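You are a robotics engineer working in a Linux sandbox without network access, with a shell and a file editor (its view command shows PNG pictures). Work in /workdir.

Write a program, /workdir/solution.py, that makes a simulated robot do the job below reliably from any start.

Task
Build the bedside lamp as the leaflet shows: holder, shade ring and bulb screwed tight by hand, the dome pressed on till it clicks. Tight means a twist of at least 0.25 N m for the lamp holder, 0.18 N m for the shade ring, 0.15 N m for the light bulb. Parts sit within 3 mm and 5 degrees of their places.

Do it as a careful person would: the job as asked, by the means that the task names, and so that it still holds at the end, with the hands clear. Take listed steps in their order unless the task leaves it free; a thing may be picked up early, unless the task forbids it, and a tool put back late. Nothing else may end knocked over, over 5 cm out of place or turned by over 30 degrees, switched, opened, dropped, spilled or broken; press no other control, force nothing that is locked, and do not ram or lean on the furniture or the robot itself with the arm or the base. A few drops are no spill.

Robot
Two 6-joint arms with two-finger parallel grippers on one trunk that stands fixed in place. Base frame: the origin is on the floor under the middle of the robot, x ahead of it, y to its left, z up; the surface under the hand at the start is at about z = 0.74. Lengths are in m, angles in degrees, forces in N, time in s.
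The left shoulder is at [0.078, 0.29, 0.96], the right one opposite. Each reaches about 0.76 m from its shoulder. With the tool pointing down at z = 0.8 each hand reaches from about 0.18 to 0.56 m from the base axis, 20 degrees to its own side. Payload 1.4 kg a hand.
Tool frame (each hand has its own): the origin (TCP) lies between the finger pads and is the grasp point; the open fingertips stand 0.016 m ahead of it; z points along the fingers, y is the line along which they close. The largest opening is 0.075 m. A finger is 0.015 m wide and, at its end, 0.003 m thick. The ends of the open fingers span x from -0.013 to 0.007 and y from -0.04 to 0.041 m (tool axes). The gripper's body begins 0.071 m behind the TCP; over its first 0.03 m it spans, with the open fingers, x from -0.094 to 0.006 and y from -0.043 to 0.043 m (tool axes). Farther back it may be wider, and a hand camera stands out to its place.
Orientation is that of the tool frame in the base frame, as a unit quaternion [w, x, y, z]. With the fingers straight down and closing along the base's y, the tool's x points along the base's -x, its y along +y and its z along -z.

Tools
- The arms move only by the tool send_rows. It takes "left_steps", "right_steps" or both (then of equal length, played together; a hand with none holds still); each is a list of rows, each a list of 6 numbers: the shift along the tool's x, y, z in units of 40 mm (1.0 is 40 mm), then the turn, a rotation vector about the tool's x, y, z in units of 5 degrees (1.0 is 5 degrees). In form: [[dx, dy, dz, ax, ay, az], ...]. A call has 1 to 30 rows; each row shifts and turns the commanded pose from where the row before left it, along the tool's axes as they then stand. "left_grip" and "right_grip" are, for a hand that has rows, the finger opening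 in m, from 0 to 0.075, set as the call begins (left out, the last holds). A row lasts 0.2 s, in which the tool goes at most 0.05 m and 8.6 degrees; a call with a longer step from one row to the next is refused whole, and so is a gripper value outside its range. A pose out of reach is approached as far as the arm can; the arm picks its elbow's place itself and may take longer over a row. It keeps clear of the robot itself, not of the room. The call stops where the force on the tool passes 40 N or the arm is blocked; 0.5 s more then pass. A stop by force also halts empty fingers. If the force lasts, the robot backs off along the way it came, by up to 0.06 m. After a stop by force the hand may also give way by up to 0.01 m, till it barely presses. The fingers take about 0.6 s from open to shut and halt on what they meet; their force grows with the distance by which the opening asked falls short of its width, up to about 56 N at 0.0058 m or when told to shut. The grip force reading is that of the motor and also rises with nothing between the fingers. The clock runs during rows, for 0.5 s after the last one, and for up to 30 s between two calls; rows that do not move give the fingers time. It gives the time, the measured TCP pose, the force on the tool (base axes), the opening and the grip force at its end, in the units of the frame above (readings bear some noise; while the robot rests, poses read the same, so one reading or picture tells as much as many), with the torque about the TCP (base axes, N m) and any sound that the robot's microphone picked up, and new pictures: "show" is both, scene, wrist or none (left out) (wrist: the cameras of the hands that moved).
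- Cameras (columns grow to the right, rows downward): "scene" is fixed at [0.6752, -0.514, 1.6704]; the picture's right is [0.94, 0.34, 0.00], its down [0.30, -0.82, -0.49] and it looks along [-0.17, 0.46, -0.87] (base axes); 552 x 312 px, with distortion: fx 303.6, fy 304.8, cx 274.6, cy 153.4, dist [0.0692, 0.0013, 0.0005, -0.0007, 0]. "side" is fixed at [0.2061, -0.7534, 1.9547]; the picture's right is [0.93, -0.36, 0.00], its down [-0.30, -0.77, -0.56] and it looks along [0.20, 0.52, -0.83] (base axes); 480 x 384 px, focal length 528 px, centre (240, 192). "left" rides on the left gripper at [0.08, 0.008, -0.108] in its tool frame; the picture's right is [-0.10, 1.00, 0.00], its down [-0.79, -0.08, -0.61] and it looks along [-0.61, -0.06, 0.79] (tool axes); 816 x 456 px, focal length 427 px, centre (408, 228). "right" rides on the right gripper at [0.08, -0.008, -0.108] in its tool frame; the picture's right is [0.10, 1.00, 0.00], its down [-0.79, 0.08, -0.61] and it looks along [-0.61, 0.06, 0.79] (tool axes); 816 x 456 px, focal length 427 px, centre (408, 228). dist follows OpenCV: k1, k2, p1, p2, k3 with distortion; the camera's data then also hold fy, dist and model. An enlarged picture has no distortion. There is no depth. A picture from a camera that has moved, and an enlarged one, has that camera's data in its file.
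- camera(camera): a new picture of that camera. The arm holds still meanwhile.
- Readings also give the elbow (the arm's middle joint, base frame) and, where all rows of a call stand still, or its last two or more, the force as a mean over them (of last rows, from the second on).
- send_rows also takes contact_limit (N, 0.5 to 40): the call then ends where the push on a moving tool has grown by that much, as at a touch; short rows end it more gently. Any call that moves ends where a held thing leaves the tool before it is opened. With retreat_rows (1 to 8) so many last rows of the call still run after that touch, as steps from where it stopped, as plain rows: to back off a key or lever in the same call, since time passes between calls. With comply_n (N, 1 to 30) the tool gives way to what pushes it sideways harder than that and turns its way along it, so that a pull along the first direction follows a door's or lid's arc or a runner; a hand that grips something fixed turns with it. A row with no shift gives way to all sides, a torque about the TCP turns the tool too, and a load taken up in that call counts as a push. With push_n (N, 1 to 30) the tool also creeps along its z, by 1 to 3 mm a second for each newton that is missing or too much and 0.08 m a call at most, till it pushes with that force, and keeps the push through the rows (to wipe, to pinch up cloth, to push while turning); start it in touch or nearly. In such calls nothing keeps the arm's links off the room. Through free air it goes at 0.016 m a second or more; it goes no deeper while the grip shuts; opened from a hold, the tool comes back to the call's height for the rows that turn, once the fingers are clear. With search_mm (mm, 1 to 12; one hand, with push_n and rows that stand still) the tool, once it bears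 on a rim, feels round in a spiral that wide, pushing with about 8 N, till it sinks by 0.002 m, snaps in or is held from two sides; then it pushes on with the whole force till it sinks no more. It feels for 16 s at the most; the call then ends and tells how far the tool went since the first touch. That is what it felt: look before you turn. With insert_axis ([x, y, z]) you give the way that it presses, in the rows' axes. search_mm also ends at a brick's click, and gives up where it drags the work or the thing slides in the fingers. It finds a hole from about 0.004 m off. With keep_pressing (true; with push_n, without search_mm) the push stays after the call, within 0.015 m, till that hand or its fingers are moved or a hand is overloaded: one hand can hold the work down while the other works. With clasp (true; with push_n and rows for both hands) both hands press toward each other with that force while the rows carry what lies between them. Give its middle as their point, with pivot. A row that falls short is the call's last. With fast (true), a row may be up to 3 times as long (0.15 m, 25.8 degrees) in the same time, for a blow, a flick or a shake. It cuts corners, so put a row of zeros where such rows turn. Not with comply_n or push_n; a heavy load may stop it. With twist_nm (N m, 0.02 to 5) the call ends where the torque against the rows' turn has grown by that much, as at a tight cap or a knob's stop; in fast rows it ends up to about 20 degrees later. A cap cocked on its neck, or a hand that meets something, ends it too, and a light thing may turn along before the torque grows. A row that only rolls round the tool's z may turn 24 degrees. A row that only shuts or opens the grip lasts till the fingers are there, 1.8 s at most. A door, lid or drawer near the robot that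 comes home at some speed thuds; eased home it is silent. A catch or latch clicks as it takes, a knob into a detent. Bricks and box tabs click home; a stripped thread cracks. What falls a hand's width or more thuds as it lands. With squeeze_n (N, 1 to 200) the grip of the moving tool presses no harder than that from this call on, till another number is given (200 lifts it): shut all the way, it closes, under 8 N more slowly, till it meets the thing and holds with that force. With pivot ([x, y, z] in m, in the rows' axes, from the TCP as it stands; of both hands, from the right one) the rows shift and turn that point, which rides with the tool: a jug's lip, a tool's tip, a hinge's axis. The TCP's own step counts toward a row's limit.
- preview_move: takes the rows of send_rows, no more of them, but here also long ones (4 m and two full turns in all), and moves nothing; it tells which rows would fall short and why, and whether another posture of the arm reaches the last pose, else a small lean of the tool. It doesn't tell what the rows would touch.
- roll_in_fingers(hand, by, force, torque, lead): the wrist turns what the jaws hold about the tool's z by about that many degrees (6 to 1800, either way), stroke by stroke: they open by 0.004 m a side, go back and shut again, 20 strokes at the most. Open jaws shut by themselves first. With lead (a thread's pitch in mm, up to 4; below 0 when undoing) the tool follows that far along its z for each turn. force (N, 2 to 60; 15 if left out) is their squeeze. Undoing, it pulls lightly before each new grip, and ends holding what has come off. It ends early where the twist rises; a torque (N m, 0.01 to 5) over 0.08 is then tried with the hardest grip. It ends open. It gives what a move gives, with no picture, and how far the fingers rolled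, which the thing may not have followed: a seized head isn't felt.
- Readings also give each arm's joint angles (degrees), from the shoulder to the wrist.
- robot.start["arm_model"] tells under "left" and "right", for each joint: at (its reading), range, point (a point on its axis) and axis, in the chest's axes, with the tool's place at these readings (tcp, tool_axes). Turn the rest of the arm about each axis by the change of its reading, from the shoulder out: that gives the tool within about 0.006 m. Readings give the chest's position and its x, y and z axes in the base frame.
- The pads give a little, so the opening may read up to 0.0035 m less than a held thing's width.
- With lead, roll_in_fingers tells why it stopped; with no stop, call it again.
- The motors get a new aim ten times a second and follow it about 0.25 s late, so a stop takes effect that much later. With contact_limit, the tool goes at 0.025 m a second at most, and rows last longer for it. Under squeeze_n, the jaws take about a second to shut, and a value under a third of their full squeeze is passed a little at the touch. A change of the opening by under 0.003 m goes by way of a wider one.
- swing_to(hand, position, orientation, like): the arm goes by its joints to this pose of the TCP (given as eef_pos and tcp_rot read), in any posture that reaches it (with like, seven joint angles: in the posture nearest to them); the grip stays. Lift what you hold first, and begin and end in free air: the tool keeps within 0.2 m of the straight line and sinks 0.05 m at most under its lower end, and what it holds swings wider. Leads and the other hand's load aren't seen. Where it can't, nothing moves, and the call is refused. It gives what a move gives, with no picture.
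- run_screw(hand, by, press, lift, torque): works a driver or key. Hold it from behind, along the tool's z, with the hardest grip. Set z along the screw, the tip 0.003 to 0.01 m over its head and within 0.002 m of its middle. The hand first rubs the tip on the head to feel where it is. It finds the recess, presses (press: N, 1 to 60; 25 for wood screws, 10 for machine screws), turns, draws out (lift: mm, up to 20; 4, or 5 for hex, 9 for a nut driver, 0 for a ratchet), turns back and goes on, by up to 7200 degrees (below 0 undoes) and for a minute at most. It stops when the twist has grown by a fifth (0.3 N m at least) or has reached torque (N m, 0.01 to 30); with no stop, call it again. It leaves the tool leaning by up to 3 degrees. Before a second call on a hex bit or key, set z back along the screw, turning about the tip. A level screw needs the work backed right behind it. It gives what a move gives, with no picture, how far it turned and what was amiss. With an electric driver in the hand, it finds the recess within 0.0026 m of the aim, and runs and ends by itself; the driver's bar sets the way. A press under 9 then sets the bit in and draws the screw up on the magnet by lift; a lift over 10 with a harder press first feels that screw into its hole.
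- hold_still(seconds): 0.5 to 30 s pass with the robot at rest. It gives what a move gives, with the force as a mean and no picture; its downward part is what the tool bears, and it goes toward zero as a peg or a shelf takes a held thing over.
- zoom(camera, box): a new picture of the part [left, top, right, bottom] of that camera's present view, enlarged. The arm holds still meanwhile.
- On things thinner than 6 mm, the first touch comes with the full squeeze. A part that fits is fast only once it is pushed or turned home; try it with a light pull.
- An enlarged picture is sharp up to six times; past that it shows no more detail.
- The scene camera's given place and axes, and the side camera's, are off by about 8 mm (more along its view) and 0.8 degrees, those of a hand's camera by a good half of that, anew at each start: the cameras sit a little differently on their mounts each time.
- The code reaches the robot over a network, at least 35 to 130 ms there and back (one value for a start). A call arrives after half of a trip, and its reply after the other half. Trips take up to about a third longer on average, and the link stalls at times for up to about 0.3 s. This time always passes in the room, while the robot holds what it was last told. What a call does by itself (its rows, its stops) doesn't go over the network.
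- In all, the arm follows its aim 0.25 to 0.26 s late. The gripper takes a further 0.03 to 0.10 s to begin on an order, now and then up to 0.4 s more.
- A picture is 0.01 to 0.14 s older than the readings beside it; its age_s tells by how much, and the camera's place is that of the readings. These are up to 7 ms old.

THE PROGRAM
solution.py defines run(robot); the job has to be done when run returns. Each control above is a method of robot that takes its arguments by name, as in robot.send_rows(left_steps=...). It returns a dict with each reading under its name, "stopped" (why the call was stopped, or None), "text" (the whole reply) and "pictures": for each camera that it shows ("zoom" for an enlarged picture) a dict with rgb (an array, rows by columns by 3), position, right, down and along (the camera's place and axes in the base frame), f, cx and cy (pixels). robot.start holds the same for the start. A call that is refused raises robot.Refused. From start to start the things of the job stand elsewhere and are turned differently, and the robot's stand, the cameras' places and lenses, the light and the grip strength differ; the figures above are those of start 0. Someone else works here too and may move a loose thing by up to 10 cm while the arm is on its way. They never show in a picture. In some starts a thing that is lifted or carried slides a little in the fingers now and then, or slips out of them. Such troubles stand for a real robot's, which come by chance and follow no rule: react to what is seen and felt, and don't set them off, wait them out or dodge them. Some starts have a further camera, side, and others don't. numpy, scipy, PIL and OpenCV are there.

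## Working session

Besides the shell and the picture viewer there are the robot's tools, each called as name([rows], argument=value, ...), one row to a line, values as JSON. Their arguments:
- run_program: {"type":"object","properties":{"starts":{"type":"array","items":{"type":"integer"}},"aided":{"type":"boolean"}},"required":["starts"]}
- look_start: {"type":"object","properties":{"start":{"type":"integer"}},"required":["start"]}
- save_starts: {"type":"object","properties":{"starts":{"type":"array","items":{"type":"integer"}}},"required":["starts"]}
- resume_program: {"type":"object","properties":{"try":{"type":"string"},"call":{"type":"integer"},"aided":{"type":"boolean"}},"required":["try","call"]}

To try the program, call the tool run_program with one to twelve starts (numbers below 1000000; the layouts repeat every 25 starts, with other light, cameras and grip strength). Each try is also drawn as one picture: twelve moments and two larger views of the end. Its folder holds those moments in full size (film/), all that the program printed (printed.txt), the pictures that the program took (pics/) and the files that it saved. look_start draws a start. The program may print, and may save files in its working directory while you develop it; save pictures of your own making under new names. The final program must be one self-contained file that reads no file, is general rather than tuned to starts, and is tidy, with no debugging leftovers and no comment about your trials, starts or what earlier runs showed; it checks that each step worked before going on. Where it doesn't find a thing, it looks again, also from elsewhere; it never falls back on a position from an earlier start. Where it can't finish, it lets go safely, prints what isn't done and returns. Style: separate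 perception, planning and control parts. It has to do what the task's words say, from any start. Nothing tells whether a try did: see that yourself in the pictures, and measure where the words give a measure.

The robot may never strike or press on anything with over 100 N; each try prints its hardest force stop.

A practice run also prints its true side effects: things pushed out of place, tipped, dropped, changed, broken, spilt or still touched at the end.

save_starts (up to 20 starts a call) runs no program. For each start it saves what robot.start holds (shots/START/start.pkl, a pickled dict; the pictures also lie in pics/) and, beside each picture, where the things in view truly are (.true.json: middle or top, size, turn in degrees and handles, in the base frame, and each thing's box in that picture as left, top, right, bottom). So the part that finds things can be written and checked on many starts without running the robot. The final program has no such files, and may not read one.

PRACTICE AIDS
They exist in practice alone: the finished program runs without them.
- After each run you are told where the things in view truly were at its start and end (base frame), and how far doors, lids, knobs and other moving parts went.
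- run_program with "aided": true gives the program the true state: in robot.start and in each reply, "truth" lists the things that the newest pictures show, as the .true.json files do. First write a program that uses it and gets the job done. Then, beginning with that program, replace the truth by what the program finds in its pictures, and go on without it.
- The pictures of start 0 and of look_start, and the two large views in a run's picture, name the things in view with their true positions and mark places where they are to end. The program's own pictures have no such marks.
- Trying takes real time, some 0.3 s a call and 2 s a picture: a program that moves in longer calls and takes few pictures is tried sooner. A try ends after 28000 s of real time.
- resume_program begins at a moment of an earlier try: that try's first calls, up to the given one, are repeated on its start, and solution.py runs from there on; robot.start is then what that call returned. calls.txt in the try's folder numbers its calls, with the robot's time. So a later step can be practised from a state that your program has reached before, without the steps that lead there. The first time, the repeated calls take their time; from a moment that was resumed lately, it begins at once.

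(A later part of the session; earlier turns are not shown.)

```bash
cd /workdir; cat src/d_move.py; cat dev/harness.py; cat dev/exp.py
```

```text
# ======================================================================================
# Control
# ======================================================================================

class Hand:
    """Moves one arm. Each joint stops short of its aim by a friction band, so aims are set that much ahead."""

    BACKLASH = 0.15 * DEG
    STIFFNESS = np.array([80, 80, 80, 20, 10, 10])
    JERKINESS = np.array([0.1, 0.2, 0.25, 0.2, 0.13, 0.1]) * DEG

    def __init__(self, robot, rig):
        self.robot, self.rig, self.side = robot, rig, rig.side
        self.band = np.array([0.4, 1.35, 0.75, 0.92, 0.66, 0.52]) * DEG
        self.lead, self.slack = np.zeros(6), 0.0
        self.held = self.grasp = None
        self.unsure = self.clicked = False
        self.joints = self.aim = rig.chain.measured(robot.start, self.side)
        self.command = rig.chain.pose(self.aim)
        self.note(robot.start)

    @property
    def posture(self):
        return np.array([self.joints, np.concatenate([[self.slack], np.clip((self.aim - self.joints) / self.band, -3, 3)[1:]])])

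    @property
    def sag(self):
        """How far a load or a contact holds each joint back, beyond its friction."""
        return self.aim - self.joints - self.lead

    @property
    def pose(self):
        return self.rig.tool(self.posture)

    @property
    def load(self):
        """What the hand holds, as it lies in the room."""
        return self.held.carried(*self.pose)

    @property
    def body(self):
        return Gripper(self.pose, self.opening, 3 * MM)

    @property
    def grips(self):
        """Whether the fingers stand as far apart as the held part is wide."""
        return self.held is not None and 0.6 * self.grasp.width < self.opening < self.grasp.width + 3 * MM

    def note(self, reply):
        joints = self.rig.chain.measured(reply, self.side)
        self.slack = np.clip(self.slack + (joints - self.joints)[0] / self.BACKLASH, -1, 1)
        self.joints, self.reply = joints, reply
        self.opening = reply[self.side + "_finger_gap"]
        self.force, self.torque = np.array(reply[self.side + "_wrist_force"]), np.array(reply[self.side + "_wrist_torque"])

    def rows(self, aims):
        """Rows that lead through the aims. The robot rounds a row to 0.1 mm and 0.01 degrees; the next one makes up for that."""
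        aims = np.vstack([self.aim, aims])
        while True:
            goals, axes = self.rig.chain.pose(aims)
            long = np.flatnonzero((length(np.diff(goals, axis=0)) > 0.045) | (length(turn_vector(inverse(axes[:-1]) @ axes[1:])) > 8 * DEG))
            if not len(long):
                break
            aims = np.insert(aims, long + 1, (aims[long] + aims[long + 1]) / 2, 0)
        (position, rotation), rows = self.command, []
        for goal, wanted in zip(goals[1:], axes[1:]):
            shift, twist = np.round((goal - position) @ rotation, 4), np.round(turn_vector(rotation.T @ wanted) / DEG, 2)
            position, rotation = position + rotation @ shift, rotation @ turn(twist * DEG)
            rows.append([*shift / 0.04, *twist / 5])
        return rows, (position, rotation)

    def send(self, rows, **options):
        if "grip" in options:
            options[self.side + "_grip"] = float(options.pop("grip"))
        reply = self.robot.send_rows(**{self.side + "_steps": np.asarray(rows, float).tolist()}, **options)
        self.note(reply)
        self.clicked |= any(sound in reply["text"] for sound in ("click", "snap"))
        stopped = reply["stopped"] or "out of reach" in reply["text"]
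        if stopped:
            self.aim, self.lead, self.command = self.joints, np.zeros(6), self.rig.chain.pose(self.joints)
            self.unsure = True
        return stopped

    def follow(self, path, rest=2, strain=None, **options):
        """Drives the joints through a list of readings, under a given strain or else the present one. Tells whether it was stopped."""
        path = np.vstack([self.joints, path])
        steps = np.diff(path, axis=0)
        lead, aims = self.lead, [self.joints + self.lead]
        for k, step in enumerate(steps):
            lead = np.where(np.abs(step) > 1e-5, np.sign(step) * self.band, lead)
            if k == 0 and np.abs(lead - self.lead).max() > 0.3 * DEG:
                aims.append(path[0] + 0.85 * lead + 0.15 * self.lead)
            aims.append(path[k + 1] + lead)
        sag = self.sag if strain is None else strain
        stopped = self.play(np.array(aims[1:] + aims[-1:] * rest) + sag, **options)
        if not stopped:
            driven, way = np.abs(steps).max(0) > 1e-5, np.sign(lead)
            excess = (self.aim - self.joints - sag - lead) * way
            turned = driven & (way * self.lead < -0.7 * self.band) & (np.abs(steps).sum(0) < 8 * DEG) & (np.abs(excess) < 0.6 * DEG)
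            self.band = np.clip(self.band + 0.08 * excess * turned, 0.2 * DEG, 1.9 * DEG)
            self.lead = np.where(driven, way * (self.band + 0.4 * np.clip(excess, -0.2 * DEG, 0.2 * DEG)), lead)
        return stopped

    def play(self, aims, **options):
        """Sends the arm's aim through a list of joint angles."""
        rows, command = self.rows(aims)
        for first in range(0, len(rows), 30):
            stopped = self.send(rows[first:first + 30], **options)
            if stopped:
                return stopped
        self.aim, self.command = aims[-1], command
        return None

    def relax(self):
        """Takes back the strain that a load or a contact has built up."""
        self.play(np.linspace(self.aim, self.joints, 4)[1:])
        self.lead = np.clip(self.aim - self.joints, -self.band, self.band)

    def recount(self):
        """In free air there is no strain: if some shows after a stop, the count of the aim is off. Tells whether it was."""
        self.unsure = np.abs(self.sag).max() > (1.2 if self.unsure else 4) * DEG
        if self.unsure:
            self.aim = self.joints + self.lead
            self.command = self.rig.chain.pose(self.aim)
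        return self.unsure

    def readings_for(self, joints):
        """The readings at which the links stand at these play-free angles, coming from where they are."""
        play = self.rig.errors[Rig.PLAY]
        links = np.vstack([self.joints + self.posture[1] * play, joints])
        taken, readings = self.posture[1], []
        for link, step in zip(links[1:], np.diff(links, axis=0)):
            taken = np.where(np.abs(step) > 0.02 * DEG, np.sign(step), taken)
            readings.append(link - taken * play)
        return np.array(readings)

    def travel(self, way, **options):
        """Moves briskly along straight joint-space legs, easing in and out."""
        way = np.vstack([self.joints, way])
        fine = np.vstack([np.linspace(a, b, 20, endpoint=False) for a, b in zip(way, way[1:])] + [way[-1]])
        position, rotation = self.rig.chain.pose(fine)
        effort = np.maximum(length(np.diff(position, axis=0)) / 0.03, length(turn_vector(inverse(rotation[:-1]) @ rotation[1:])) / (6.5 * DEG))
        effort = np.concatenate([[0], np.cumsum(effort)])
        share = np.linspace(0, 1, int(1.25 * effort[-1]) + 4)[1:]
        marks = effort[-1] * (share - 0.1 * np.sin(2 * np.pi * share))
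        return self.follow(self.readings_for(np.stack([np.interp(marks, effort, column) for column in fine.T], 1)), **options)

    def slide(self, position, rotation=None, pace=6 * MM, **options):
        """Moves the tool along a straight line, a pace per row."""
        here, now = self.pose
        twist = turn_vector((now if rotation is None else rotation) @ now.T)
        share = np.linspace(0, 1, int(max(length(position - here) / pace, length(twist) / (3 * DEG))) + 2)[1:, None]
        joints, room = self.rig.solve(here + share * (position - here), turn(share * twist) @ now, self.joints)
        if room.min() < 0:
            raise Trouble("a pose is out of the %s arm's reach" % self.side)
        return self.follow(self.readings_for(joints), **options)

    def back_off(self):
        self.slide(*standoff(self.rig, *self.pose), rest=3)

    def strain_for(self, push):
        """The strain at which the tool presses straight down with that force."""
        tcp, _, points, axes = self.rig.frames(self.joints)
        return np.cross(axes, tcp - points) @ (-push * UP) / self.STIFFNESS

    def wind(self, grasp, thing, first, last, lead=0.0, push=0.0, rest=0):
        """Turns a grasp about a thing's axis from one spin to another, following a thread of that lead per turn."""
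        spins = np.linspace(first, last, int(abs(last - first) / (7.5 * DEG)) + 2)[1:]
        positions, rotations = grasp.poses(thing, spins)
        joints, room = self.rig.solve(positions + np.outer(spins - first, thing.axis) * lead / (2 * np.pi), rotations)
        if room.min() < 0 or self.follow(self.readings_for(joints), rest, self.strain_for(push)):
            raise Trouble("the %s hand cannot turn the %s" % (self.side, thing.name))

    def bear_down(self, push):
        """Presses straight down with so much more force."""
        return self.play(np.linspace(self.aim, self.aim + self.strain_for(push), 4)[[1, 2, 3, 3]])

    def settle(self, position, rotation, point=np.zeros(3), across=0.5 * MM, upright=1.0 * MM, turned=0.7 * DEG, along=UP, tries=8):
        """Nudges a point of the tool to where this pose has it, each time with the joints that promise most.

        across is the miss allowed beside a steep line of direction along, and upright the miss in height.
        """
        weight = np.diag(1 / np.array([across, across, upright] + [turned] * 3))
        weight[:2, 2] = -along[:2] / along[2] / across
        choices = (np.arange(1, 64)[:, None] >> np.arange(6) & 1).astype(float)
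        sag = self.sag
        for attempt in range(tries + 1):
            here, now = self.pose
            spot = here + now @ point
            miss = weight @ np.concatenate([position + rotation @ point - spot, turn_vector(rotation @ now.T)])
            if max(length(miss[:2]), abs(miss[2]), length(miss[3:])) < 1 or attempt == tries or np.abs(self.sag - sag).max() > 1.5 * DEG:
                break
            points, axes = self.rig.frames(self.joints)[2:]
            effect = weight @ np.hstack([np.cross(axes, spot - points), axes]).T
            effects = effect * choices[:, None]
            steps = np.linalg.solve(inverse(effects) @ effects + np.eye(6) / (3 * DEG) ** 2, (miss @ effects)[..., None])[..., 0]
            noise = (length(effect.T) * self.JERKINESS) ** 2 * np.where(steps * self.lead < 0, 2, 1) * choices
            step = steps[(length(miss - steps @ effect.T) ** 2 + noise.sum(1)).argmin()]
            taken = self.posture[1]
            self.follow([self.joints + step - np.where(step != 0, np.sign(step) - taken, 0) * self.rig.errors[Rig.PLAY]], rest=1)
        return length(miss)

    @property
    def fall(self):
        """How the held part's underside moves for each radian of the shoulder's lowering joint."""
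        points, axes = self.rig.frames(self.joints)[2:]
        return np.cross(axes[1], self.load.position - points[1])

    def sink(self, depth, push=1.0 * DEG):
        """Lowers the held part by the shoulder alone, which keeps it on a known line; the other joints are left to yield.

        It goes on until the part is down that far, or the shoulder's strain has grown by push. Tells whether it got there.
        """
        goal, shoulder = self.load.position[2] - depth, np.eye(6)[1] * -np.sign(depth * self.fall[2])
        sag, lead = self.sag, shoulder * self.band
        aim, self.lead = self.aim + lead - self.lead, lead
        while True:
            left = (self.load.position[2] - goal) * np.sign(depth)
            if left < 0.5 * MM or (aim - self.joints - lead - sag) @ shoulder > push:
                return left < 0.5 * MM
            step = np.clip(left, 2 * MM, 12 * MM)
            if self.play(np.linspace(0.15 * self.aim + 0.85 * aim, aim + shoulder * step / abs(self.fall[2]), int(step / (1.5 * MM)) + 2)):
                return False
            aim = self.aim

    def grip(self, opening, squeeze=200, rows=1):
        return self.send(np.zeros((rows, 6)), grip=min(opening, OPEN), squeeze_n=squeeze)

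    def look(self, target=None, magnification=1.8):
        """A picture from the hand camera, enlarged round a target if one is given."""
        if target is None:
            picture = self.robot.camera(camera=self.side)["pictures"][self.side]
        else:
            whole = self.robot.start["pictures"][self.side]
            position, axes = self.rig.camera(self.posture)
            local, size = (target - position) @ axes, np.array(whole["rgb"].shape[1::-1])
            half = np.round(size / magnification / 2)
            middle = np.clip(np.round(local[:2] / local[2] * whole["f"] + size / 2), half, size - half)
            picture = self.robot.zoom(camera=self.side, box=[int(v) for v in (*(middle - half), *(middle + half))])["pictures"]["zoom"]
        return View(picture, self.rig, self.posture, self.opening)
# dev only
import pickle, time, sys
sys.path.insert(0,'/workdir/dev')
np.set_printoptions(linewidth=200,suppress=True,precision=1)
NAMES={'lamp foot':'foot','foot cover':'cover','brass collar':'collar','wooden sleeve':'sleeve','green bead':'bead','dark spacer':'spacer','lamp holder':'holder','lamp shade':'shade','shade ring':'ring','light bulb':'bulb','opal dome':'dome','bulb stand':'stand'}
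def true_things(truth):
    return [Thing(NAMES[t['name']],t['centre'][:2]+[t['foot_top_z'][0]]) for t in truth if t['name'] in NAMES]
def show(view,things,name=None,gamma=0.6,others=()):
    im=(255*(view.rgb/255)**gamma).astype(np.uint8)
    for t in things:
        P,N=view.outline(t,[o for o in list(things)+list(others) if o is not t],spacing=4)
        for u in view.project(P).round().astype(int): im[u[1],u[0]]=(255,0,0)
    if name: cv2.imwrite(name,im[...,::-1])
    return im
def short(h):
    r=h.reply;side=h.side
    return f"t {r['clock']} F {r[side+'_wrist_force']} M {r[side+'_wrist_torque']} gap {r[side+'_finger_gap']} "+(str(r['stopped'])[:80] if r['stopped'] else '')+' | '.join(l for l in r['text'].split('\n') if not l.startswith(('left_','right_','chest','clock','left joints','right joints','truth','stopped')))[:200]
T0=time.time()
import os
LOGF=open('log.txt','w') if '/runs/' in os.getcwd() else sys.stdout
def log(*a): print(*[round(x,2) if isinstance(x,float) else x for x in a],flush=True,file=LOGF)
SN=[0]
def snap(view,things,tag):
    SN[0]+=1;cv2.imwrite(f'v{SN[0]:03d}_{tag}.jpg',show(view,things)[...,::-1],[cv2.IMWRITE_JPEG_QUALITY,92])
    if KEEP:
        import copy;v=copy.copy(view);v.image=None;dump((v,things),f'v{SN[0]:03d}_{tag}.pkl')
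KEEP=True
def true_offset(job,step):
    T=true_things(job.robot.last.get('truth',[]));F=[t for t in T if t.name=='foot'] or [t for t in true_things(job.robot.known.values()) if t.name=='foot']
    A=[t for t in T if t.name==step.name]
    if not F or not A: return None
    m=F[0].at(step.mouth);return min((a.at(step.tip)-m for a in A),key=length)*1000
def tru(r,*names):
    return '; '.join(f"{NAMES.get(t['name'])} {np.array(t['centre'][:2]+[t['foot_top_z'][0]])*1000} tilt {t['tilt']} yaw {t['yaw']}" for t in r.get('truth',[]) if NAMES.get(t['name']) in names)
class Counting:
    def __init__(s,robot,n=0): s.r=robot;s.n=n;s.start=robot.start;s.Refused=robot.Refused;s.last=robot.start;s.known={t['name']:t for t in robot.start.get('truth',[])};s.spent={};s.q={}
    def __getattr__(s,k):
        f=getattr(s.r,k)
        def g(*a,**kw):
            s.n+=1;t=time.time();r=f(*a,**kw);s.spent[k]=s.spent.get(k,0)+np.array([1,time.time()-t])
            odd=' | '.join(l for l in r['text'].split('\n') if l and not l.startswith(('left_','right_','chest','clock','left joints','right joints','truth','stops so far','picture','left camera','right camera')))
            if r['stopped']: odd+=str(r['stopped'])
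            if odd and k=='send_rows': log('  TEXT',r['clock'],odd[:500])
            if k=='send_rows':
                for sd in SIDES:
                    q=np.array(r[sd+'_joint angles'])
                    if sd+'_steps' not in kw and sd in s.q and np.abs(q-s.q[sd]).max()>0.15: log('  CREEP',sd,q-s.q[sd])
                    s.q[sd]=q
            if r.get('truth'): s.last=r;s.known.update({t['name']:t for t in r['truth']})
            return r
        return g
def dump(obj,name):
    import types
    m=sys.modules.setdefault(Thing.__module__,types.ModuleType('m'));m.__dict__.update({k:v for k,v in globals().items() if isinstance(v,type)})
    class P(pickle.Pickler):
        def persistent_id(s,o): return 'robot' if isinstance(o,Counting) else ('S'+[k for k in SHAPES if SHAPES[k] is o][0]) if isinstance(o,Shape) and o in SHAPES.values() else None
    P(open(name,'wb')).dump(obj)
def undump(name,robot):
    class U(pickle.Unpickler):
        def persistent_load(s,p): return robot if p=='robot' else SHAPES[p[1:]]
        def find_class(s,m,n): return globals()[n] if n in globals() and not m.startswith(('numpy','scipy')) else super().find_class(m,n)
    return U(open(name,'rb')).load()
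def T(job,*names):
    job.robot.camera(camera='scene');return tru(job.robot.last,*names)
def first_look_dev(job):
    tiles=[job.robot.zoom(camera='scene',box=[x,y,x+212,y+120])['pictures']['zoom'] for y in (0,96,192) for x in (0,170,340)]
    pickle.dump((tiles,job.robot.start.get('truth')),open('tiles.pkl','wb'))
    return true_things(job.robot.start['truth'])
KD=[]
def kd(hand):
    KD.append(np.concatenate([hand.joints,hand.aim,hand.force,hand.torque,[hand.side=='left']]));np.save('kd.npy',KD)
VERBOSE=False
def TT(job,*names):
    return T(job,*names) if job.robot.start.get('truth') else ''
def stock_errors(job):
    Ts=true_things(job.robot.known.values()) if 0 else true_things(job.robot.start.get('truth') or [])
    if not Ts: return ' '.join('%s%s'%(t.name,t.position*1000) for t in job.things())
    return ' '.join('%s%s'%(t.name,min((t.position-u.position for u in Ts if u.name==t.name),key=length,default=t.position)*1000) for t in job.things())
NT=[0]
def on_trouble(job,step,trouble):
    import traceback
    NT[0]+=1;log('TROUBLE',step.name,trouble,'t',job.hands[0].reply['clock'],job.hands[1].reply['clock'],[f.name+':'+str(f.lineno) for f in traceback.extract_tb(trouble.__traceback__)]);dump(job,f'job{NT[0]}.pkl')
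    if NT[0]>=MAXT: raise SystemExit('too many troubles')
MAXT=7
real_run=run
def run(robot):
    robot=Counting(robot)
    try: real_run(robot)
    except SystemExit as e: print(e)
    finally: log('real',time.time()-T0,'cpu',time.process_time(),robot.spent)
```

```bash
cd /workdir; sed -n 1,345p src/e_job.py
```

```text
# ======================================================================================
# The job
# ======================================================================================

class Step:
    """One step of the leaflet. Heights are those of the part's underside, in millimetres above the table.

    The part is led in, at its own height tip, over a mouth of the lamp, and is caught once it has sunk by lead_in;
    watch is the elevation from which the other camera sees that. It comes to lie at rest and has to end at seat.
    A part that is screwed has a thread's lead per turn, and the twist (N m) from which on it is tight.
    """

    def __init__(self, number, name, mouth, rest, seat=None, pitches=(30, 40, 20, 46, 10, 0, 49, 52, 58), tip=0, lead_in=3, watch=12, squeeze=20, lead=0, twist=0):
        self.number, self.name, self.pitches, self.watch, self.squeeze, self.twist = number, name, pitches, watch * DEG, squeeze, twist
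        self.mouth, self.rest, self.seat, self.tip, self.lead_in, self.lead = np.array([mouth, rest, seat or rest, tip, lead_in, lead]) * MM


STEPS = [Step(1, "cover", 142, 2, pitches=(44, 50, 36, 28, 20, 55), tip=14.5, watch=8, squeeze=35),
         Step(2, "collar", 142, 36),
         Step(3, "sleeve", 142, 47),
         Step(4, "bead", 142, 87),
         Step(5, "collar", 142, 111),
         Step(6, "spacer", 142, 122),
         Step(7, "holder", 142, 138, 132, lead_in=2.5, lead=1.5, twist=0.25),
         Step(8, "shade", 175.6, 148, pitches=(20, 35, 5, 46, 52), watch=10, squeeze=45),
         Step(9, "ring", 175.6, 158, 151, lead_in=1.5, watch=24, lead=2, twist=0.18),
         Step(10, "bulb", 175.6, 163, 152, pitches=(30, 40, 20, 50, 10, 58, 66), lead_in=6, watch=24, lead=3.6, twist=0.15),
         Step(11, "dome", 188, 182, 181, pitches=(40, 30, 50, 20, 60), lead_in=1, watch=8, squeeze=45)]
SEATED = 2.5 * MM
RUNNING_TWIST = 0.08
TIGHT_MARGIN = 0.1


class Job:
    def __init__(self, robot):
        self.robot = robot
        self.hands = [Hand(robot, Rig(robot.start, side)) for side in SIDES]
        self.calibration = Calibration([hand.rig for hand in self.hands])
        self.loose, self.lamp, self.wall = [], [], np.zeros((0, 3))

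    # ---- Knowing where things are ----

    @property
    def bases(self):
        return np.array([hand.rig.base for hand in self.hands])

    @property
    def carrier(self):
        return next((hand for hand in self.hands if hand.held is not None), None)

    @property
    def clicked(self):
        """Whether a click has been heard since the last part was picked up."""
        return any(hand.clicked for hand in self.hands)

    def partner(self, hand):
        return self.hands[hand is self.hands[0]]

    def things(self, *but):
        return [thing for thing in self.loose + self.lamp if thing not in but]

    def missing(self):
        """The names of the things whose places are not known."""
        names = ["foot", "stand"] + [step.name for step in STEPS]
        for thing in self.things() + [hand.held for hand in self.hands if hand.held is not None]:
            names.remove(thing.name)
        return names

    def look(self, hand, target=None):
        view, partner = hand.look(target), self.partner(hand)
        view.blinds += [partner.body, Limb(partner.rig.frames(partner.joints))] if target is None else [partner.body]
        return view

    def scene_view(self, choice=0):
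        """An enlarged picture from the scene camera, with the arms out of its way."""
        whole = self.robot.start["pictures"]["scene"]
        for hand in self.hands:
            self.goto(hand, out_of_sight(hand.rig, whole["position"])[choice])
        size = np.array(whole["rgb"].shape[1::-1])
        boxes = [np.concatenate([corner * size, (corner + 0.385) * size]) for corner in grid([0, 0.3075, 0.615], [0, 0.3075, 0.615], [0])[:, :2]]
        view = View(mosaic([self.robot.zoom(camera="scene", box=box.astype(int).tolist())["pictures"]["zoom"] for box in boxes]))
        view.blinds = [Limb(hand.rig.frames(hand.joints)) for hand in self.hands]
        return view

    def hand_views(self, hand):
        """Pictures of the table from a hand camera, taken from several sides."""
        views = []
        for joints in survey_postures(hand.rig, np.mean([thing.position for thing in self.things()], 0) * [1, 1, 0] + UP * TABLE):
            if self.space(hand).clearance(joints, OPEN)[0] > 0.025:
                self.goto(hand, joints, grip=OPEN, rest=4)
                views.append(self.look(hand))
        self.park(hand)
        return views

    def survey(self):
        """Finds the things, and learns the errors of the arms and their cameras from them."""
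        for choice in (0, 2, 4):
            scene = self.scene_view(choice)
            self.loose += find([Finder(scene, self.bases)], [[on_table(name)] for name in self.missing()], self.loose)
            log('scene', [t.name for t in self.loose], 'missing', self.missing()); snap(scene, self.loose, 'scene')  #dev
            if len(self.loose) >= 9:
                break
        if len(self.loose) < 4:
            raise Trouble("the parts are not to be seen")
        views = [view for hand in self.hands for view in self.hand_views(hand)]
        self.calibrate(views)
        self.take_stock(views, scene)

    def calibrate(self, views):
        """Learns the errors of the arms and their cameras, and the things' places, from rough guesses of these."""
        for hand in self.hands:
            own = [view for view in views if view.rig is hand.rig]
            find_fingers(hand.rig, own)
            for number, view in enumerate(own):
                view.refresh()
                if number < 2:
                    align_view(view, self.loose)
                self.learn(view, [10 * MM, 10 * MM, 4 * MM])
        for sightings in self.calibration.sightings.values():
            sightings.clear()
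        for view in views:
            view.refresh()
            self.learn(view, 3 * MM, rounds=0)
        self.calibration.solve(6)

    def learn(self, view, spread=1.5 * MM, rounds=4):
        """Improves the calibration with the loose things that a view shows."""
        for thing in self.loose:
            fit = Fit(view, [thing], spread, self.things(thing))
            if fit.count > 25 and fit.support > 0.58:
                self.calibration.add(thing, fit)
        self.calibration.solve(rounds)
        view.refresh()

    def take_stock(self, views, scene):
        """Forgets the loose things that the views do not bear out, and looks for all that are missing."""
        for view in views:
            view.refresh()
        finders = [Finder(view, self.bases) for view in views]
        log('credit', [(t.name, round(credit(finders, t, self.things(t)) or 0, 2)) for t in self.loose])  #dev
        self.loose = [thing for thing in self.loose if (credit(finders, thing, self.things(thing)) or 0) > 0.55]
        if self.missing() and self.things():
            align_view(scene, self.things())
            finders.append(Finder(scene, self.bases))
            self.loose += find(finders, [[on_table(name)] for name in self.missing()], self.things())
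            self.loose += find(finders, [lying_poses(name) for name in self.missing() if name in LYING], self.things())
        for thing in list(self.loose):
            if thing.name == "bulb" and any(other.name == "stand" and length(other.position - thing.position) < 0.015 for other in self.loose):
                thing.position[2] = TABLE + 5 * MM
            if thing.name == "foot":
                self.loose.remove(thing)
                self.lamp = [thing.moved(thing.position)]
        if self.things():
            self.wall = outskirts(self.things(), self.bases)
        log('STOCK missing', self.missing(), stock_errors(self)); [snap(v, self.things(), 'stock') for v in views]  #dev

    def look_round(self, step):
        """Finds out anew where the lamp stands, whether the step's part is on it, and where the other things are."""
        views = [view for hand in self.hands if hand.held is None for view in self.hand_views(hand)]
        was_on, heights = len(self.lamp) > step.number, []
        if self.lamp:
            finders, base = [Finder(view, self.bases) for view in views], self.lamp[:2][-1]
            if (credit(finders, base, self.things(base)) or 0) < 0.55:
                for found in find(finders, [[base.shifted(-base.position * [1, 1, 0])]], []):
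                    self.shift_lamp(found.position - base.position)
            for view in views:
                self.place_lamp(view)
            if not self.carrier and (was_on or step.name in self.missing()):
                heights = [self.height_in(view, step) for view in views] + [self.height_from_side(hand, step) for hand in self.hands]
        heights, scene = [height for height in heights if height is not None], self.scene_view()
        self.lamp = self.lamp[:step.number]
        if len(heights) > 1 and was_on:
            self.lamp.append(self.on_lamp(step.name, np.median(heights)))
        self.take_stock(views, scene)
        if heights and step.name in self.missing() and len(self.lamp) == step.number:
            self.lamp.append(self.on_lamp(step.name, np.median(heights)))

    def shift_lamp(self, shift):
        self.lamp = [thing.shifted(shift * [1, 1, 0]) for thing in self.lamp]

    def place_lamp(self, view):
        """Takes the lamp's place from a view, if that shows it well."""
        fit = Fit(view, self.lamp, [4 * MM, 4 * MM, 0.7 * MM], self.loose)
        log('  lamp', (fit.thing.position - self.lamp[0].position) * 1000, round(fit.support, 2), fit.count)  #dev
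        if fit.support > 0.55 and fit.count > 60:
            self.shift_lamp(fit.thing.position - self.lamp[0].position)

    def height_in(self, view, step):
        """The height at which a view shows the step's part on the lamp, or None."""
        lamp = Fit(view, self.lamp[:step.number], [2 * MM, 2 * MM, 1 * MM], self.loose + [self.on_lamp(step.name, step.seat)])
        best = None
        for height in np.arange(step.seat, step.mouth + 1 * MM, 0.016) if lamp.support > 0.45 else ():
            fit = Fit(view, [Thing(step.name, lamp.thing.at(height))], [0.7 * MM, 0.7 * MM, 4 * MM], self.loose + lamp.things)
            if fit.count > 30 and fit.support > (best.support + 0.05 if best else 0.55):
                best = fit
        log('  height', step.name, best and ((best.thing.position - lamp.thing.at(step.seat)) * 1000, round(best.support, 2), best.count), round(lamp.support, 2), lamp.count); snap(view, lamp.things + ([best.thing] if best else []), step.name + '_seat')  #dev
        return best and best.thing.position[2] - lamp.thing.position[2]

    def height_from_side(self, watcher, step):
        """The same, as a hand's camera shows it from low down."""
        point = self.on_lamp(step.name, step.seat).middle
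        return self.height_in(self.look(watcher, point), step) if self.watch(watcher, point, step.watch, np.ones(3)) else None

    def refit(self, view, thing, guess, spread):
        """Finds a known thing near a guess. The foot is fitted together with what it carries."""
        group = self.lamp if thing is self.lamp[0] else [thing]
        riders = [rider.shifted(guess.position - thing.position) for rider in group[1:]]
        fit = Fit(view, [guess] + riders, spread, self.things(*group), 1e-5 if guess.axis[2] > 0.9 else 3 * DEG)
        log('  refit', thing.name, (fit.thing.position - guess.position) * 1000, round(fit.support, 2), fit.count); snap(view, fit.things, thing.name + '_near')  #dev
        if fit.support < 0.45:
            raise Trouble("the %s is not where it was" % thing.name)
        return fit.thing

    def check_grip(self, hand, view, pivot=None):
        """Finds how the held part lies in the fingers."""
        if not hand.grips:
            raise Trouble("the %s is not in the fingers" % hand.held.name)
        fit = fit_in_hand(view, hand.load, self.lamp, pivot)
        log('  inhand', (fit.thing.within(*hand.pose).middle - hand.held.middle) * 1000, np.cross(hand.held.axis, fit.thing.within(*hand.pose).axis) / DEG, 'sup', round(fit.support, 2), fit.count, 'gap', hand.opening * 1000)  #dev
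        if fit.support < 0.4:
            snap(view, [fit.thing], hand.held.name + '_held')  #dev
            raise Trouble("the %s is not seen in the fingers" % hand.held.name)
        hand.held = fit.thing.within(*hand.pose)
        return fit

    # ---- Getting about ----

    def space(self, hand, *but):
        """A hand's room as things are."""
        partner = self.partner(hand)
        return Space(hand.rig, self.things(*but), self.wall, partner.rig.frames(partner.joints))

    def working_space(self, hand, *but):
        """A hand's room while the other is parked. The lamp counts only with its wide parts if it is among those left out."""
        left_out = [thing.cloud for thing in self.lamp if thing in but and thing.name == "shade"]
        rims = [cloud[length((cloud - self.lamp[0].position)[:, :2]) > 0.056] for cloud in left_out]
        return Space(hand.rig, self.things(*but), np.vstack([self.wall] + rims), self.partner(hand).rig.frames(PARKED))

    def park(self, hand):
        if np.abs(hand.joints - PARKED).max() > 5 * DEG:
            self.goto(hand, PARKED, alone=True)

    def goto(self, hand, joints, alone=False, **options):
        """Travels on a free way; the other arm is parked first if that makes room."""
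        partner, opening = self.partner(hand), max(hand.opening, options.get("grip", 0))
        arms_only = Space(hand.rig, [], self.wall[:0], partner.rig.frames(partner.joints))
        if not alone and partner.held is None and arms_only.clearance(np.linspace(hand.joints, joints, 8), OPEN, table=False).min() < 0.03:
            self.park(partner)
        for _ in range(3):
            if hand.travel(self.space(hand).route(hand.joints, joints, opening, hand.held), **options):
                raise Trouble("the %s arm was stopped on its way" % hand.side)
            if hand.held is not None or not hand.recount():
                return
            log('RECOUNT', hand.side, (hand.joints - joints) / DEG)  #dev

    # ---- Picking up and letting go ----

    def plan_pick(self, things, pitches, step=None):
        """The hand, thing, grasp and spin that suit the picking and, given a step, the work at the lamp as well; or None."""
        stops, best = step and self.stops(step), None
        ways_up = [(thing, thing) for thing in things] + [(thing, thing.moved(thing.at(thing.shape.height), -thing.axis))
                                                          for thing in things if thing.name in REVERSIBLE and thing.axis[2] < 0.9]
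        for hand in self.hands:
            there = self.working_space(hand, *self.lamp)
            for grasp in grasps_for(things[0].name, pitches):
                later = there.choose(grasp, stops) if step else [0]
                merit = later and later[0] + (0.3 * min(len(there.sweep(grasp, stops)), 20) if step and step.twist else 0)
                for thing, guess in ways_up if later else ():
                    now = self.working_space(hand, thing).choose(grasp, [guess, guess.shifted(UP * 0.04)])
                    if now and (best is None or now[0] + merit > best[0]):
                        best = now[0] + merit, hand, thing, guess, grasp, now[1]
        return best and best[1:]

    def reach_for(self, hand, thing, guess, grasp, spin):
        """Brings the open fingers round a thing. Gives the thing as this hand sees it."""
        self.goto(hand, hand.rig.solve(*standoff(hand.rig, *grasp.poses(guess, spin)))[0], grip=grasp.opening, rest=3)
        log('REACH', thing.name, hand.side, 'cost', grasp.cost, 'q', hand.joints / DEG, 't', hand.reply['clock'])  #dev
        view, before = self.look(hand), thing.position.copy()
        self.learn(view)
        guess = self.refit(view, thing, guess.shifted(thing.position - before), [4 * MM, 4 * MM, 2 * MM])
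        position, rotation = grasp.poses(guess, spin)
        hand.slide(position + retreat(rotation) * 10 * MM + UP * 2 * MM, rotation, rest=3)
        return self.close_in(hand, thing, guess, grasp, spin)

    def close_in(self, hand, thing, guess, grasp, spin):
        """Looks at a thing from just off the grasp, and moves into the grasp."""
        seen = self.refit(self.look(hand), thing, guess, 2 * MM)
        position, rotation = grasp.poses(seen, spin)
        if length(position - hand.pose[0]) > 4 * MM:
            hand.slide(position + UP * MM, rotation, pace=3 * MM)
        hand.settle(position, rotation, across=1.2 * MM, upright=1 * MM, turned=1.5 * DEG, tries=6)
        log('  at', (hand.pose[0] - position) * 1000, short(hand))  #dev
        return seen

    def take(self, hand, thing, grasp, squeeze):
        """Shuts the fingers on a thing that they stand round."""
        hand.grip(0, squeeze)
        hand.grip(0, squeeze, rows=2)
        hand.held, hand.grasp = thing.within(*hand.pose), grasp
        hand.held.position[1] = grasp.held(thing).position[1]
        if not hand.grips:
            raise Trouble("the fingers missed the %s" % thing.name)

    def pick(self, step):
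        """Picks up the step's part. If it lies so that it cannot go straight to the lamp, it is first laid down more handily."""
        for _ in range(3):
            things = [thing for thing in self.loose if thing.name == step.name]
            plan = things and self.plan_pick(things, step.pitches, step)
            if plan:
                return self.lift(*plan, step.squeeze)
            if not things or not self.move_aside(things):
                break
        raise Trouble("no %s is found that a hand can take" % step.name)

    def move_aside(self, things, avoid=()):
        """Moves one of some things of a kind to a free and handy spot. Tells whether a hand could take one."""
        plan = self.plan_pick(things, (30, 40, 20, 46, 10, 49, 52, 80, -80, 100, -100))
        if plan:
            self.put_down(self.lift(*plan, 30), avoid)
        return bool(plan)

    def lift(self, hand, thing, guess, grasp, spin, squeeze):
        seen = self.reach_for(hand, thing, guess, grasp, spin)
        self.loose.remove(thing)
        hand.clicked = self.partner(hand).clicked = False
        self.take(hand, seen, grasp, squeeze)
        position, rotation = hand.pose
        for _ in range(2):
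            hand.slide(position + UP * 0.035, rotation, rest=3)
            if hand.pose[0][2] > position[2] + 0.03:
                break
        log('  up', (hand.pose[0] - position) * 1000, 'strain', hand.sag / DEG, short(hand))  #dev
        self.check_grip(hand, self.look(hand))
        return hand

    def release(self, hand):
        hand.relax()
        hand.grip(hand.grasp.opening)
        hand.held = None

    def let_go(self, hand):
        self.release(hand)
        hand.back_off()
```

```bash
cd /workdir; sed -n 346,700p src/e_job.py
```

```text
    def put_down(self, hand, avoid=()):
        """Sets the held part on a free spot of the table: upright if that can be done, or else lying so that it can be taken from its top."""
        grasp, space, name = Grasp.of(hand.held, hand.grasp.width), self.working_space(hand), hand.held.name
        places = grid(np.arange(0.27, 0.6, 0.03), np.arange(-0.45, 0.46, 0.03), [0.0])
        places = places[gaps_at(places, max(SHAPES[name].radius, SHAPES[name].height / 2), [*self.things(), *avoid]) > 0.04]
        for place in sorted(places, key=lambda place: abs(length((place - hand.rig.base)[:2]) - 0.37) + 0.3 * length((place - hand.pose[0])[:2]))[:20]:
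            options = []
            for model in [on_table(name)] + lying_poses(name):
                stops = [model.shifted(place + UP * 0.04), model.shifted(place)]
                now = space.choose(grasp, stops)
                again = now and ([np.inf] if model.axis[2] > 0.9 else space.choose(grasps_for(name, [58])[0], stops))
                options += [(now[0] + again[0], stops[1], *now[1:])] if again else []
            if options:
                _, thing, spin, joints = max(options, key=lambda option: option[0])
                self.goto(hand, joints[0], rest=3)
                for height in (8 * MM, 0):
                    hand.slide(*grasp.poses(thing.shifted(UP * height), spin), pace=4 * MM)
                self.let_go(hand)
                self.loose.append(thing)
                return
        raise Trouble("there is no room to put the %s down" % name)

    # ---- Sliding the foot to where both arms reach it ----

    def bring_near(self, last_chance):
        """Drags the foot as near as the things allow. At the last chance to do so, things that hem it in are moved aside."""
        for _ in range(7):
            foot = self.lamp[0]
            plan = self.plan_drag(dragging_way(foot, self.loose, self.bases))
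            if plan:
                self.drag(*plan)
                continue
            if not last_chance or length((self.bases - foot.position)[:, :2]).min() < 0.52:
                return
            ways = {thing: dragging_way(foot, [other for other in self.loose if other is not thing], self.bases) for thing in self.loose}
            hindrances = sorted((thing for thing in ways if len(ways[thing])), key=lambda thing: awkwardness(ways[thing], self.bases)[-1])
            if not any(self.move_aside([thing], [Thing("cover", place) for place in ways[thing]]) for thing in hindrances):
                return

    def plan_drag(self, way):
        """The hand, grasp and spin that serve for the longest first stretch of a way, and that stretch."""
        while len(way) > 2:
            stops, best = [self.lamp[0].moved(place) for place in np.vstack([way[:-1:3], way[-1]])], None
            for hand in self.hands:
                space = self.working_space(hand, *self.lamp)
                for grasp in grasps_for("foot", (35, 45, 25, 53, 60, 66)):
                    choice = space.choose(grasp, stops)
                    if choice and (best is None or choice[0] > best[0]):
                        best = choice[0], hand, grasp, choice[1], way
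            if best:
                return best[1:]
            way = way[:int(0.7 * len(way))]
        return None

    def drag(self, hand, grasp, spin, way):
        log('DRAG', hand.side, way[0] * 1000, way[-1] * 1000, len(way))  #dev
        self.park(self.partner(hand))
        self.take(hand, self.reach_for(hand, self.lamp[0], self.lamp[0], grasp, spin), grasp, 45)
        (position, rotation), start = hand.pose, hand.load.at(0.06)
        for place in np.vstack([way[1:], way[-1]]):
            stopped = hand.slide(position + (place - start) * [1, 1, 0], rotation, pace=5 * MM, rest=1)
            self.shift_lamp(hand.load.at(0.06) - self.lamp[0].position)
            log('  dragged', (self.lamp[0].position - place) * 1000, (hand.pose[0] - position)[2] * 1000, hand.load.axis[:2] / DEG, hand.sag / DEG, short(hand), TT(self, 'foot'))  #dev
            if stopped or not hand.grips:
                raise Trouble("the foot did not follow the hand")
        self.let_go(hand)
        self.place_lamp(self.look(hand))
        log('  foot', self.lamp[0].position * 1000, TT(self, 'foot'))  #dev

    # ---- Putting a part on the lamp ----

    def on_lamp(self, name, height):
        return Thing(name, self.lamp[0].at(height))

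    def stops(self, step):
        """The part above the lamp, at its mouth, and as far down as it is carried."""
        top, entry = max(thing.at(thing.shape.height)[2] for thing in self.lamp[:step.number]) - TABLE, step.mouth - step.tip
        return [self.on_lamp(step.name, height) for height in (top + 0.015, entry, max(step.rest, entry - 0.08))]

    def upright_pose(self, hand, point, height):
        """The tool's pose that stands the held part upright, with its own height at a point."""
        rotation = turn_onto(hand.load.axis, UP) @ hand.pose[1]
        return point - rotation @ hand.held.at(height), rotation

    def measure(self, hand, step, mouth, watcher):
        """Lets one hand's camera tell where the lamp's mouth is from the held part."""
        if watcher is hand:
            view = self.look(hand)
            part = self.check_grip(hand, view, step.tip)
        else:
            view = self.look(watcher, (mouth.point - UP * 0.06 + hand.load.middle) / 2)
            part = Fit(view, [hand.load], 2.5 * MM, self.things(), 1 * DEG, step.tip)
        tip = hand.load.at(step.tip)
        shift = part.point + mouth.point - tip - self.lamp[0].at(step.mouth)
        spread = np.sqrt(np.diag(mouth.covariance)) + 0.7 * MM
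        lamp = Fit(view, [thing.moved(thing.position + shift) for thing in self.lamp], spread, self.loose + [part.thing], 0.6 * DEG, step.mouth)
        if min(part.support, lamp.support) > 0.45 and lamp.count > 20:
            mouth.sight(tip, part, lamp)
        log('    view', 'own' if watcher is hand else 'obs', (part.point - lamp.point) * 1000, 'sup', round(part.support, 2), part.count, round(lamp.support, 2), lamp.count, 'tilt', part.thing.axis[:2] / DEG, '=>', (tip - mouth.point) * 1000, '+-', np.sqrt(np.diag(mouth.covariance)) * 1000, 'true', true_offset(self, step))  #dev
        snap(view, [part.thing] + lamp.things, step.name + ('_own' if watcher is hand else '_obs'))  #dev

    def watch(self, watcher, point, elevation, doubt):
        """Moves a hand's camera to where it sees a point from low down. Tells whether there is such a place."""
        post = self.space(watcher).lookout(point, elevation, doubt, self.loose, watcher.joints)
        if post is not None:
            self.goto(watcher, post, alone=True, grip=OPEN, rest=3)
        return post is not None

    def gauge(self, hand, step, mouth, posted=True):
        """Measures with both cameras, moving the watching one if need be, until the mouth's place is sure."""
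        watcher = self.partner(hand)
        self.measure(hand, step, mouth, hand)
        for attempt in range(4):
            if (attempt or not posted) and not self.watch(watcher, mouth.point, step.watch, mouth.doubt):
                log('NO POST')  #dev
                break
            self.measure(hand, step, mouth, watcher)
            if length(mouth.doubt) < 0.45 * MM:
                return
        if length(mouth.doubt) > 1.5 * MM:
            raise Trouble("the lamp is not seen under the %s" % step.name)

    def lead_in(self, hand, step):
        """Carries the held part over the lamp and lets it into its mouth.

        Gives the mouth's place as this arm has it and, for a screwed part, the spins of a first stroke.
        """
        grasp, stops, space = Grasp.of(hand.held, hand.grasp.width), self.stops(step), self.working_space(hand, *self.lamp)
        spins = space.sweep(grasp, stops) if step.twist else None
        choice = space.choose(grasp, stops, spins[:2] if step.twist else None)
        if choice is None:
            raise Trouble("the %s cannot be brought to the lamp" % step.name)
        self.goto(hand, choice[2][0], rest=3)
        log('MATE', step.name, choice[2][1] / DEG)  #dev
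        mouth = Estimate(self.lamp[0].at(step.mouth), 3 * MM)
        self.gauge(hand, step, mouth, posted=False)
        for attempt in range(4):
            for _ in range(6):
                offset, line = hand.load.at(step.tip) - mouth.point, hand.fall / hand.fall[2]
                if length(offset - line * offset[2]) < 1.1 * MM and 0.5 * MM < offset[2] < 9 * MM and hand.load.axis[2] > np.cos(2.2 * DEG):
                    break
                before = hand.pose[0]
                position, rotation = self.upright_pose(hand, mouth.point + line * np.clip(offset[2], 4 * MM, 6 * MM), step.tip)
                if length(position - before) > 6 * MM:
                    hand.slide(position, rotation)
                miss = hand.settle(position, rotation, hand.held.at(step.tip), across=0.8 * MM, upright=2.5 * MM, turned=1.5 * DEG, along=line, tries=6)
                log('  settled', miss, short(hand))  #dev
                mouth.blur(0.15 * MM + 0.02 * length(hand.pose[0] - before))
                self.gauge(hand, step, mouth)
            hand.sink(offset[2] + step.lead_in + 2 * MM)
            log('  sunk', (hand.load.at(step.tip) - mouth.point) * 1000, short(hand))  #dev
            mouth.blur(0.25 * MM)
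            self.gauge(hand, step, mouth)
            if mouth.point[2] - hand.load.at(step.tip)[2] > step.lead_in - 0.5 * MM:
                return mouth.point, spins
            hand.sink(-12 * MM)
            mouth.blur(1.5 * MM)
            self.gauge(hand, step, mouth)
        raise Trouble("the %s did not go on" % step.name)

    def lower(self, hand, step, axis):
        """Lets the held part down along the lamp's axis to where it rests, or as far as the stem leaves the hand room."""
        lowest = max(step.rest + (-1 if step.twist else 1) * MM, step.mouth - deepest(hand.held, 5 * MM))
        goal = axis + UP * (lowest - step.mouth)
        for point in np.linspace(hand.load.position, goal, int(length(goal - hand.load.position) / 0.04) + 2)[1:]:
            if hand.slide(*self.upright_pose(hand, point * UP + goal * [1, 1, 0], 0), pace=4 * MM):
                raise Trouble("the %s sticks" % step.name)
            log('  down', (hand.load.position - point) * 1000, short(hand), TT(self, step.name))  #dev
        log('  drop', (lowest - step.rest) * 1000)  #dev

    def regrasp(self, step):
        """Takes hold of the part on the lamp. Gives the hand and, for a screwed part, the spins that it can go through."""
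        part, best = self.lamp[-1], None
        stops = [part, self.on_lamp(step.name, max(step.seat, step.mouth - 0.08))]
        for hand in self.hands:
            space = self.working_space(hand, *self.lamp)
            for grasp in grasps_for(step.name, step.pitches):
                spins = space.sweep(grasp, stops) if step.twist else []
                choice = space.choose(grasp, stops, spins[:2] if step.twist else None)
                if choice and (len(spins) > 4 or not step.twist) and (best is None or choice[0] + 0.3 * len(spins) > best[0]):
                    best = choice[0] + 0.3 * len(spins), hand, grasp, choice[1], spins
        if best is None:
            raise Trouble("no hand can take hold of the %s on the lamp" % step.name)
        _, hand, grasp, spin, spins = best
        self.park(self.partner(hand))
        self.lamp[-1] = self.reach_for(hand, part, part, grasp, spin)
        self.take(hand, self.lamp[-1], grasp, step.squeeze)
        return hand, spins

    def stroke(self, hand, step, spins, goal, push=0.0):
        """Turns the held part clockwise through the spins, or till the twist has passed a goal twice running.

        Gives the spin reached and the twist that lasted.
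        """
        grasp, twists = Grasp.of(hand.held, hand.grasp.width), [0.0, 0.0]
        spin = spins[0] + wrap(bearing(np.cross(hand.pose[1][:, 1], UP)) - spins[0])
        while spin > spins[-1] + DEG and min(twists[-2:]) < goal:
            if push or twists[-1] > 0.6 * goal:
                angle = np.clip((goal - twists[-1]) * 30, 3, 5) * DEG
            else:
                angle = (16 if self.lamp[-1].position[2] > TABLE + step.seat + 1.5 * MM else 9) * DEG
            angle = min(angle, spin - spins[-1])
            hand.wind(grasp, self.lamp[-1].shifted(-UP * 1.5 * MM), spin, spin - angle, step.lead, push)
            self.lamp[-1] = self.lamp[-1].shifted(-UP * step.lead * angle / (2 * np.pi))
            spin -= angle
            twists.append(hand.torque[2] - RUNNING_TWIST)
            if push or twists[-1] > 0.06: log('    tw %.0f %.2f' % (spin / DEG, twists[-1]), (hand.load.position - self.lamp[-1].position) * 1000, hand.sag / DEG, short(hand), TT(self, 'foot', step.name)); kd(hand)  #dev
        log('  stroke %.0f z %.1f' % ((spins[0] - spin) / DEG, (self.lamp[-1].position[2] - TABLE) * 1000), *['%.0f' % (t * 100) for t in twists[2:]], (hand.load.position - self.lamp[-1].position) * 1000, 't', hand.reply['clock'], TT(self, step.name))  #dev
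        return spin, max(np.minimum(twists[1:], twists[:-1]))

    def screw(self, step, seated):
        """Screws the part on the lamp down, stroke by stroke, and pulls it tight with a fresh grip, pressing the foot on the table."""
        hand, spins = self.regrasp(step)
        grasp, turned = hand.grasp, 0.0
        while turned < 2 * np.pi * ((step.rest - step.seat) / step.lead + 3):
            goal = step.twist + TIGHT_MARGIN if seated else 0.1
            spin, twist = self.stroke(hand, step, spins[:12] if seated else spins, goal, 8.0 if seated else 0.0)
            if twist > step.twist + (0.05 if seated else TIGHT_MARGIN):
                return hand
            turned += 2 * np.pi if seated and twist > 0.1 else spins[0] - spin
            if twist > 0.1 and not seated:
                spins = spins[max(len(spins) // 2 - 5, 0):]
            seated = twist > 0.1
            self.release(hand)
            hand.wind(grasp, self.lamp[-1], spin, spins[0], rest=3)
            self.lamp[-1] = self.close_in(hand, self.lamp[-1], self.lamp[-1], grasp, spins[0])
            self.take(hand, self.lamp[-1], grasp, step.squeeze)
        raise Trouble("the %s does not come tight" % step.name)

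    def press(self, hand, step):
        """Presses the held part straight down, harder and harder, till it clicks."""
        for _ in range(12):
            if self.clicked or hand.bear_down(3):
                break
            log('  press', hand.load.position * 1000, hand.load.axis[:2] / DEG, hand.sag / DEG, short(hand), TT(self, 'foot', 'shade', step.name)); kd(hand)  #dev
        log('  pressed', hand.clicked, hand.load.position * 1000, short(hand), TT(self, 'foot', 'shade', step.name))  #dev
        if not self.clicked:
            raise Trouble("the %s did not click" % step.name)

    def check_seat(self, hand, step):
        """Looks whether the part sits at its place; if the first look leaves a doubt, the other hand looks from low down."""
        self.lamp[-1] = self.on_lamp(step.name, step.seat)
        view = self.look(hand)
        self.place_lamp(view)
        height = self.height_in(view, step)
        if height is None or abs(height - step.seat) > 0.7 * SEATED:
            height = self.height_from_side(self.partner(hand), step) or height
        log('SEAT', step.name, height and (height - step.seat) * 1000, 't', hand.reply['clock'], TT(self, 'foot', step.name))  #dev
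        if height is None or abs(height - step.seat) > SEATED:
            raise Trouble("the %s is not seen at its place" % step.name)

    # ---- The steps ----

    def perform(self, step):
        if not self.lamp:
            raise Trouble("the foot is not to be found")
        if len(self.lamp) == step.number:
            if step.number <= 3 and not self.carrier:
                self.bring_near(last_chance=step.number == 3)
            hand = self.carrier or self.pick(step)
            axis, spins = self.lead_in(hand, step)
            self.lamp.append(Thing(step.name, axis + UP * (step.rest - step.mouth)))
        elif step.twist:
            hand = None
        elif (step.rest == step.seat or self.clicked) and abs(self.lamp[-1].position[2] - TABLE - step.seat) < SEATED:
            self.lamp[-1] = self.on_lamp(step.name, step.seat)
            return
        else:
            hand = self.regrasp(step)[0]
            axis = self.lamp[-1].position * [1, 1, 0] + UP * (TABLE + step.mouth)
        if hand:
            self.lower(hand, step, axis)
        if step.twist:
            seated = False
            if hand:
                self.park(self.partner(hand))
                seated = self.stroke(hand, step, spins, 0.1)[1] > 0.1
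                self.let_go(hand)
            hand = self.screw(step, seated)
        elif step.rest > step.seat:
            self.press(hand, step)
        self.let_go(hand)
        self.check_seat(hand, step)

    def free_hands(self, step, keep):
        """Gets the hands clear of everything. A part that is not yet on the lamp is kept in hand, or else put down."""
        for hand in self.hands:
            hand.grip(0 if hand.held is not None else hand.opening, step.squeeze)
            if hand.grips and hand.held.name != "foot" and len(self.lamp) == step.number:
                hand.slide(hand.pose[0] + UP * 0.025)
            else:
                if hand.held is not None:
                    self.release(hand)
                if self.space(hand).clearance(hand.joints, hand.opening)[0] < 0.02:
                    hand.back_off()
        for hand in sorted(self.hands, key=lambda hand: hand.held is not None):
            if hand.held is not None and not keep:
                self.put_down(hand)
            self.park(hand)

    def build(self):
        """Goes through the steps. Gives those that are not done."""
        for step in STEPS:
            for attempt in range(5):
                try:
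                    if not self.things():
                        self.survey()
                    elif attempt:
                        self.free_hands(step, keep=attempt % 2)
                        self.look_round(step)
                    self.perform(step)
                    break
                except (Trouble, self.robot.Refused) as trouble:
                    print("Step %d (%s): %s." % (step.number, step.name, trouble))
                    on_trouble(self, step, trouble)  #dev
            else:
                return STEPS[step.number - 1:]
        return []


def run(robot):
    job = Job(robot)
    undone = job.build()
    try:
        job.free_hands((undone or STEPS[-1:])[0], keep=False)
    except (Trouble, robot.Refused) as trouble:
        print("The hands are not clear: %s." % trouble)
    print("Not done: " + ", ".join(step.name for step in undone) + "." if undone else "The lamp is built.")
```

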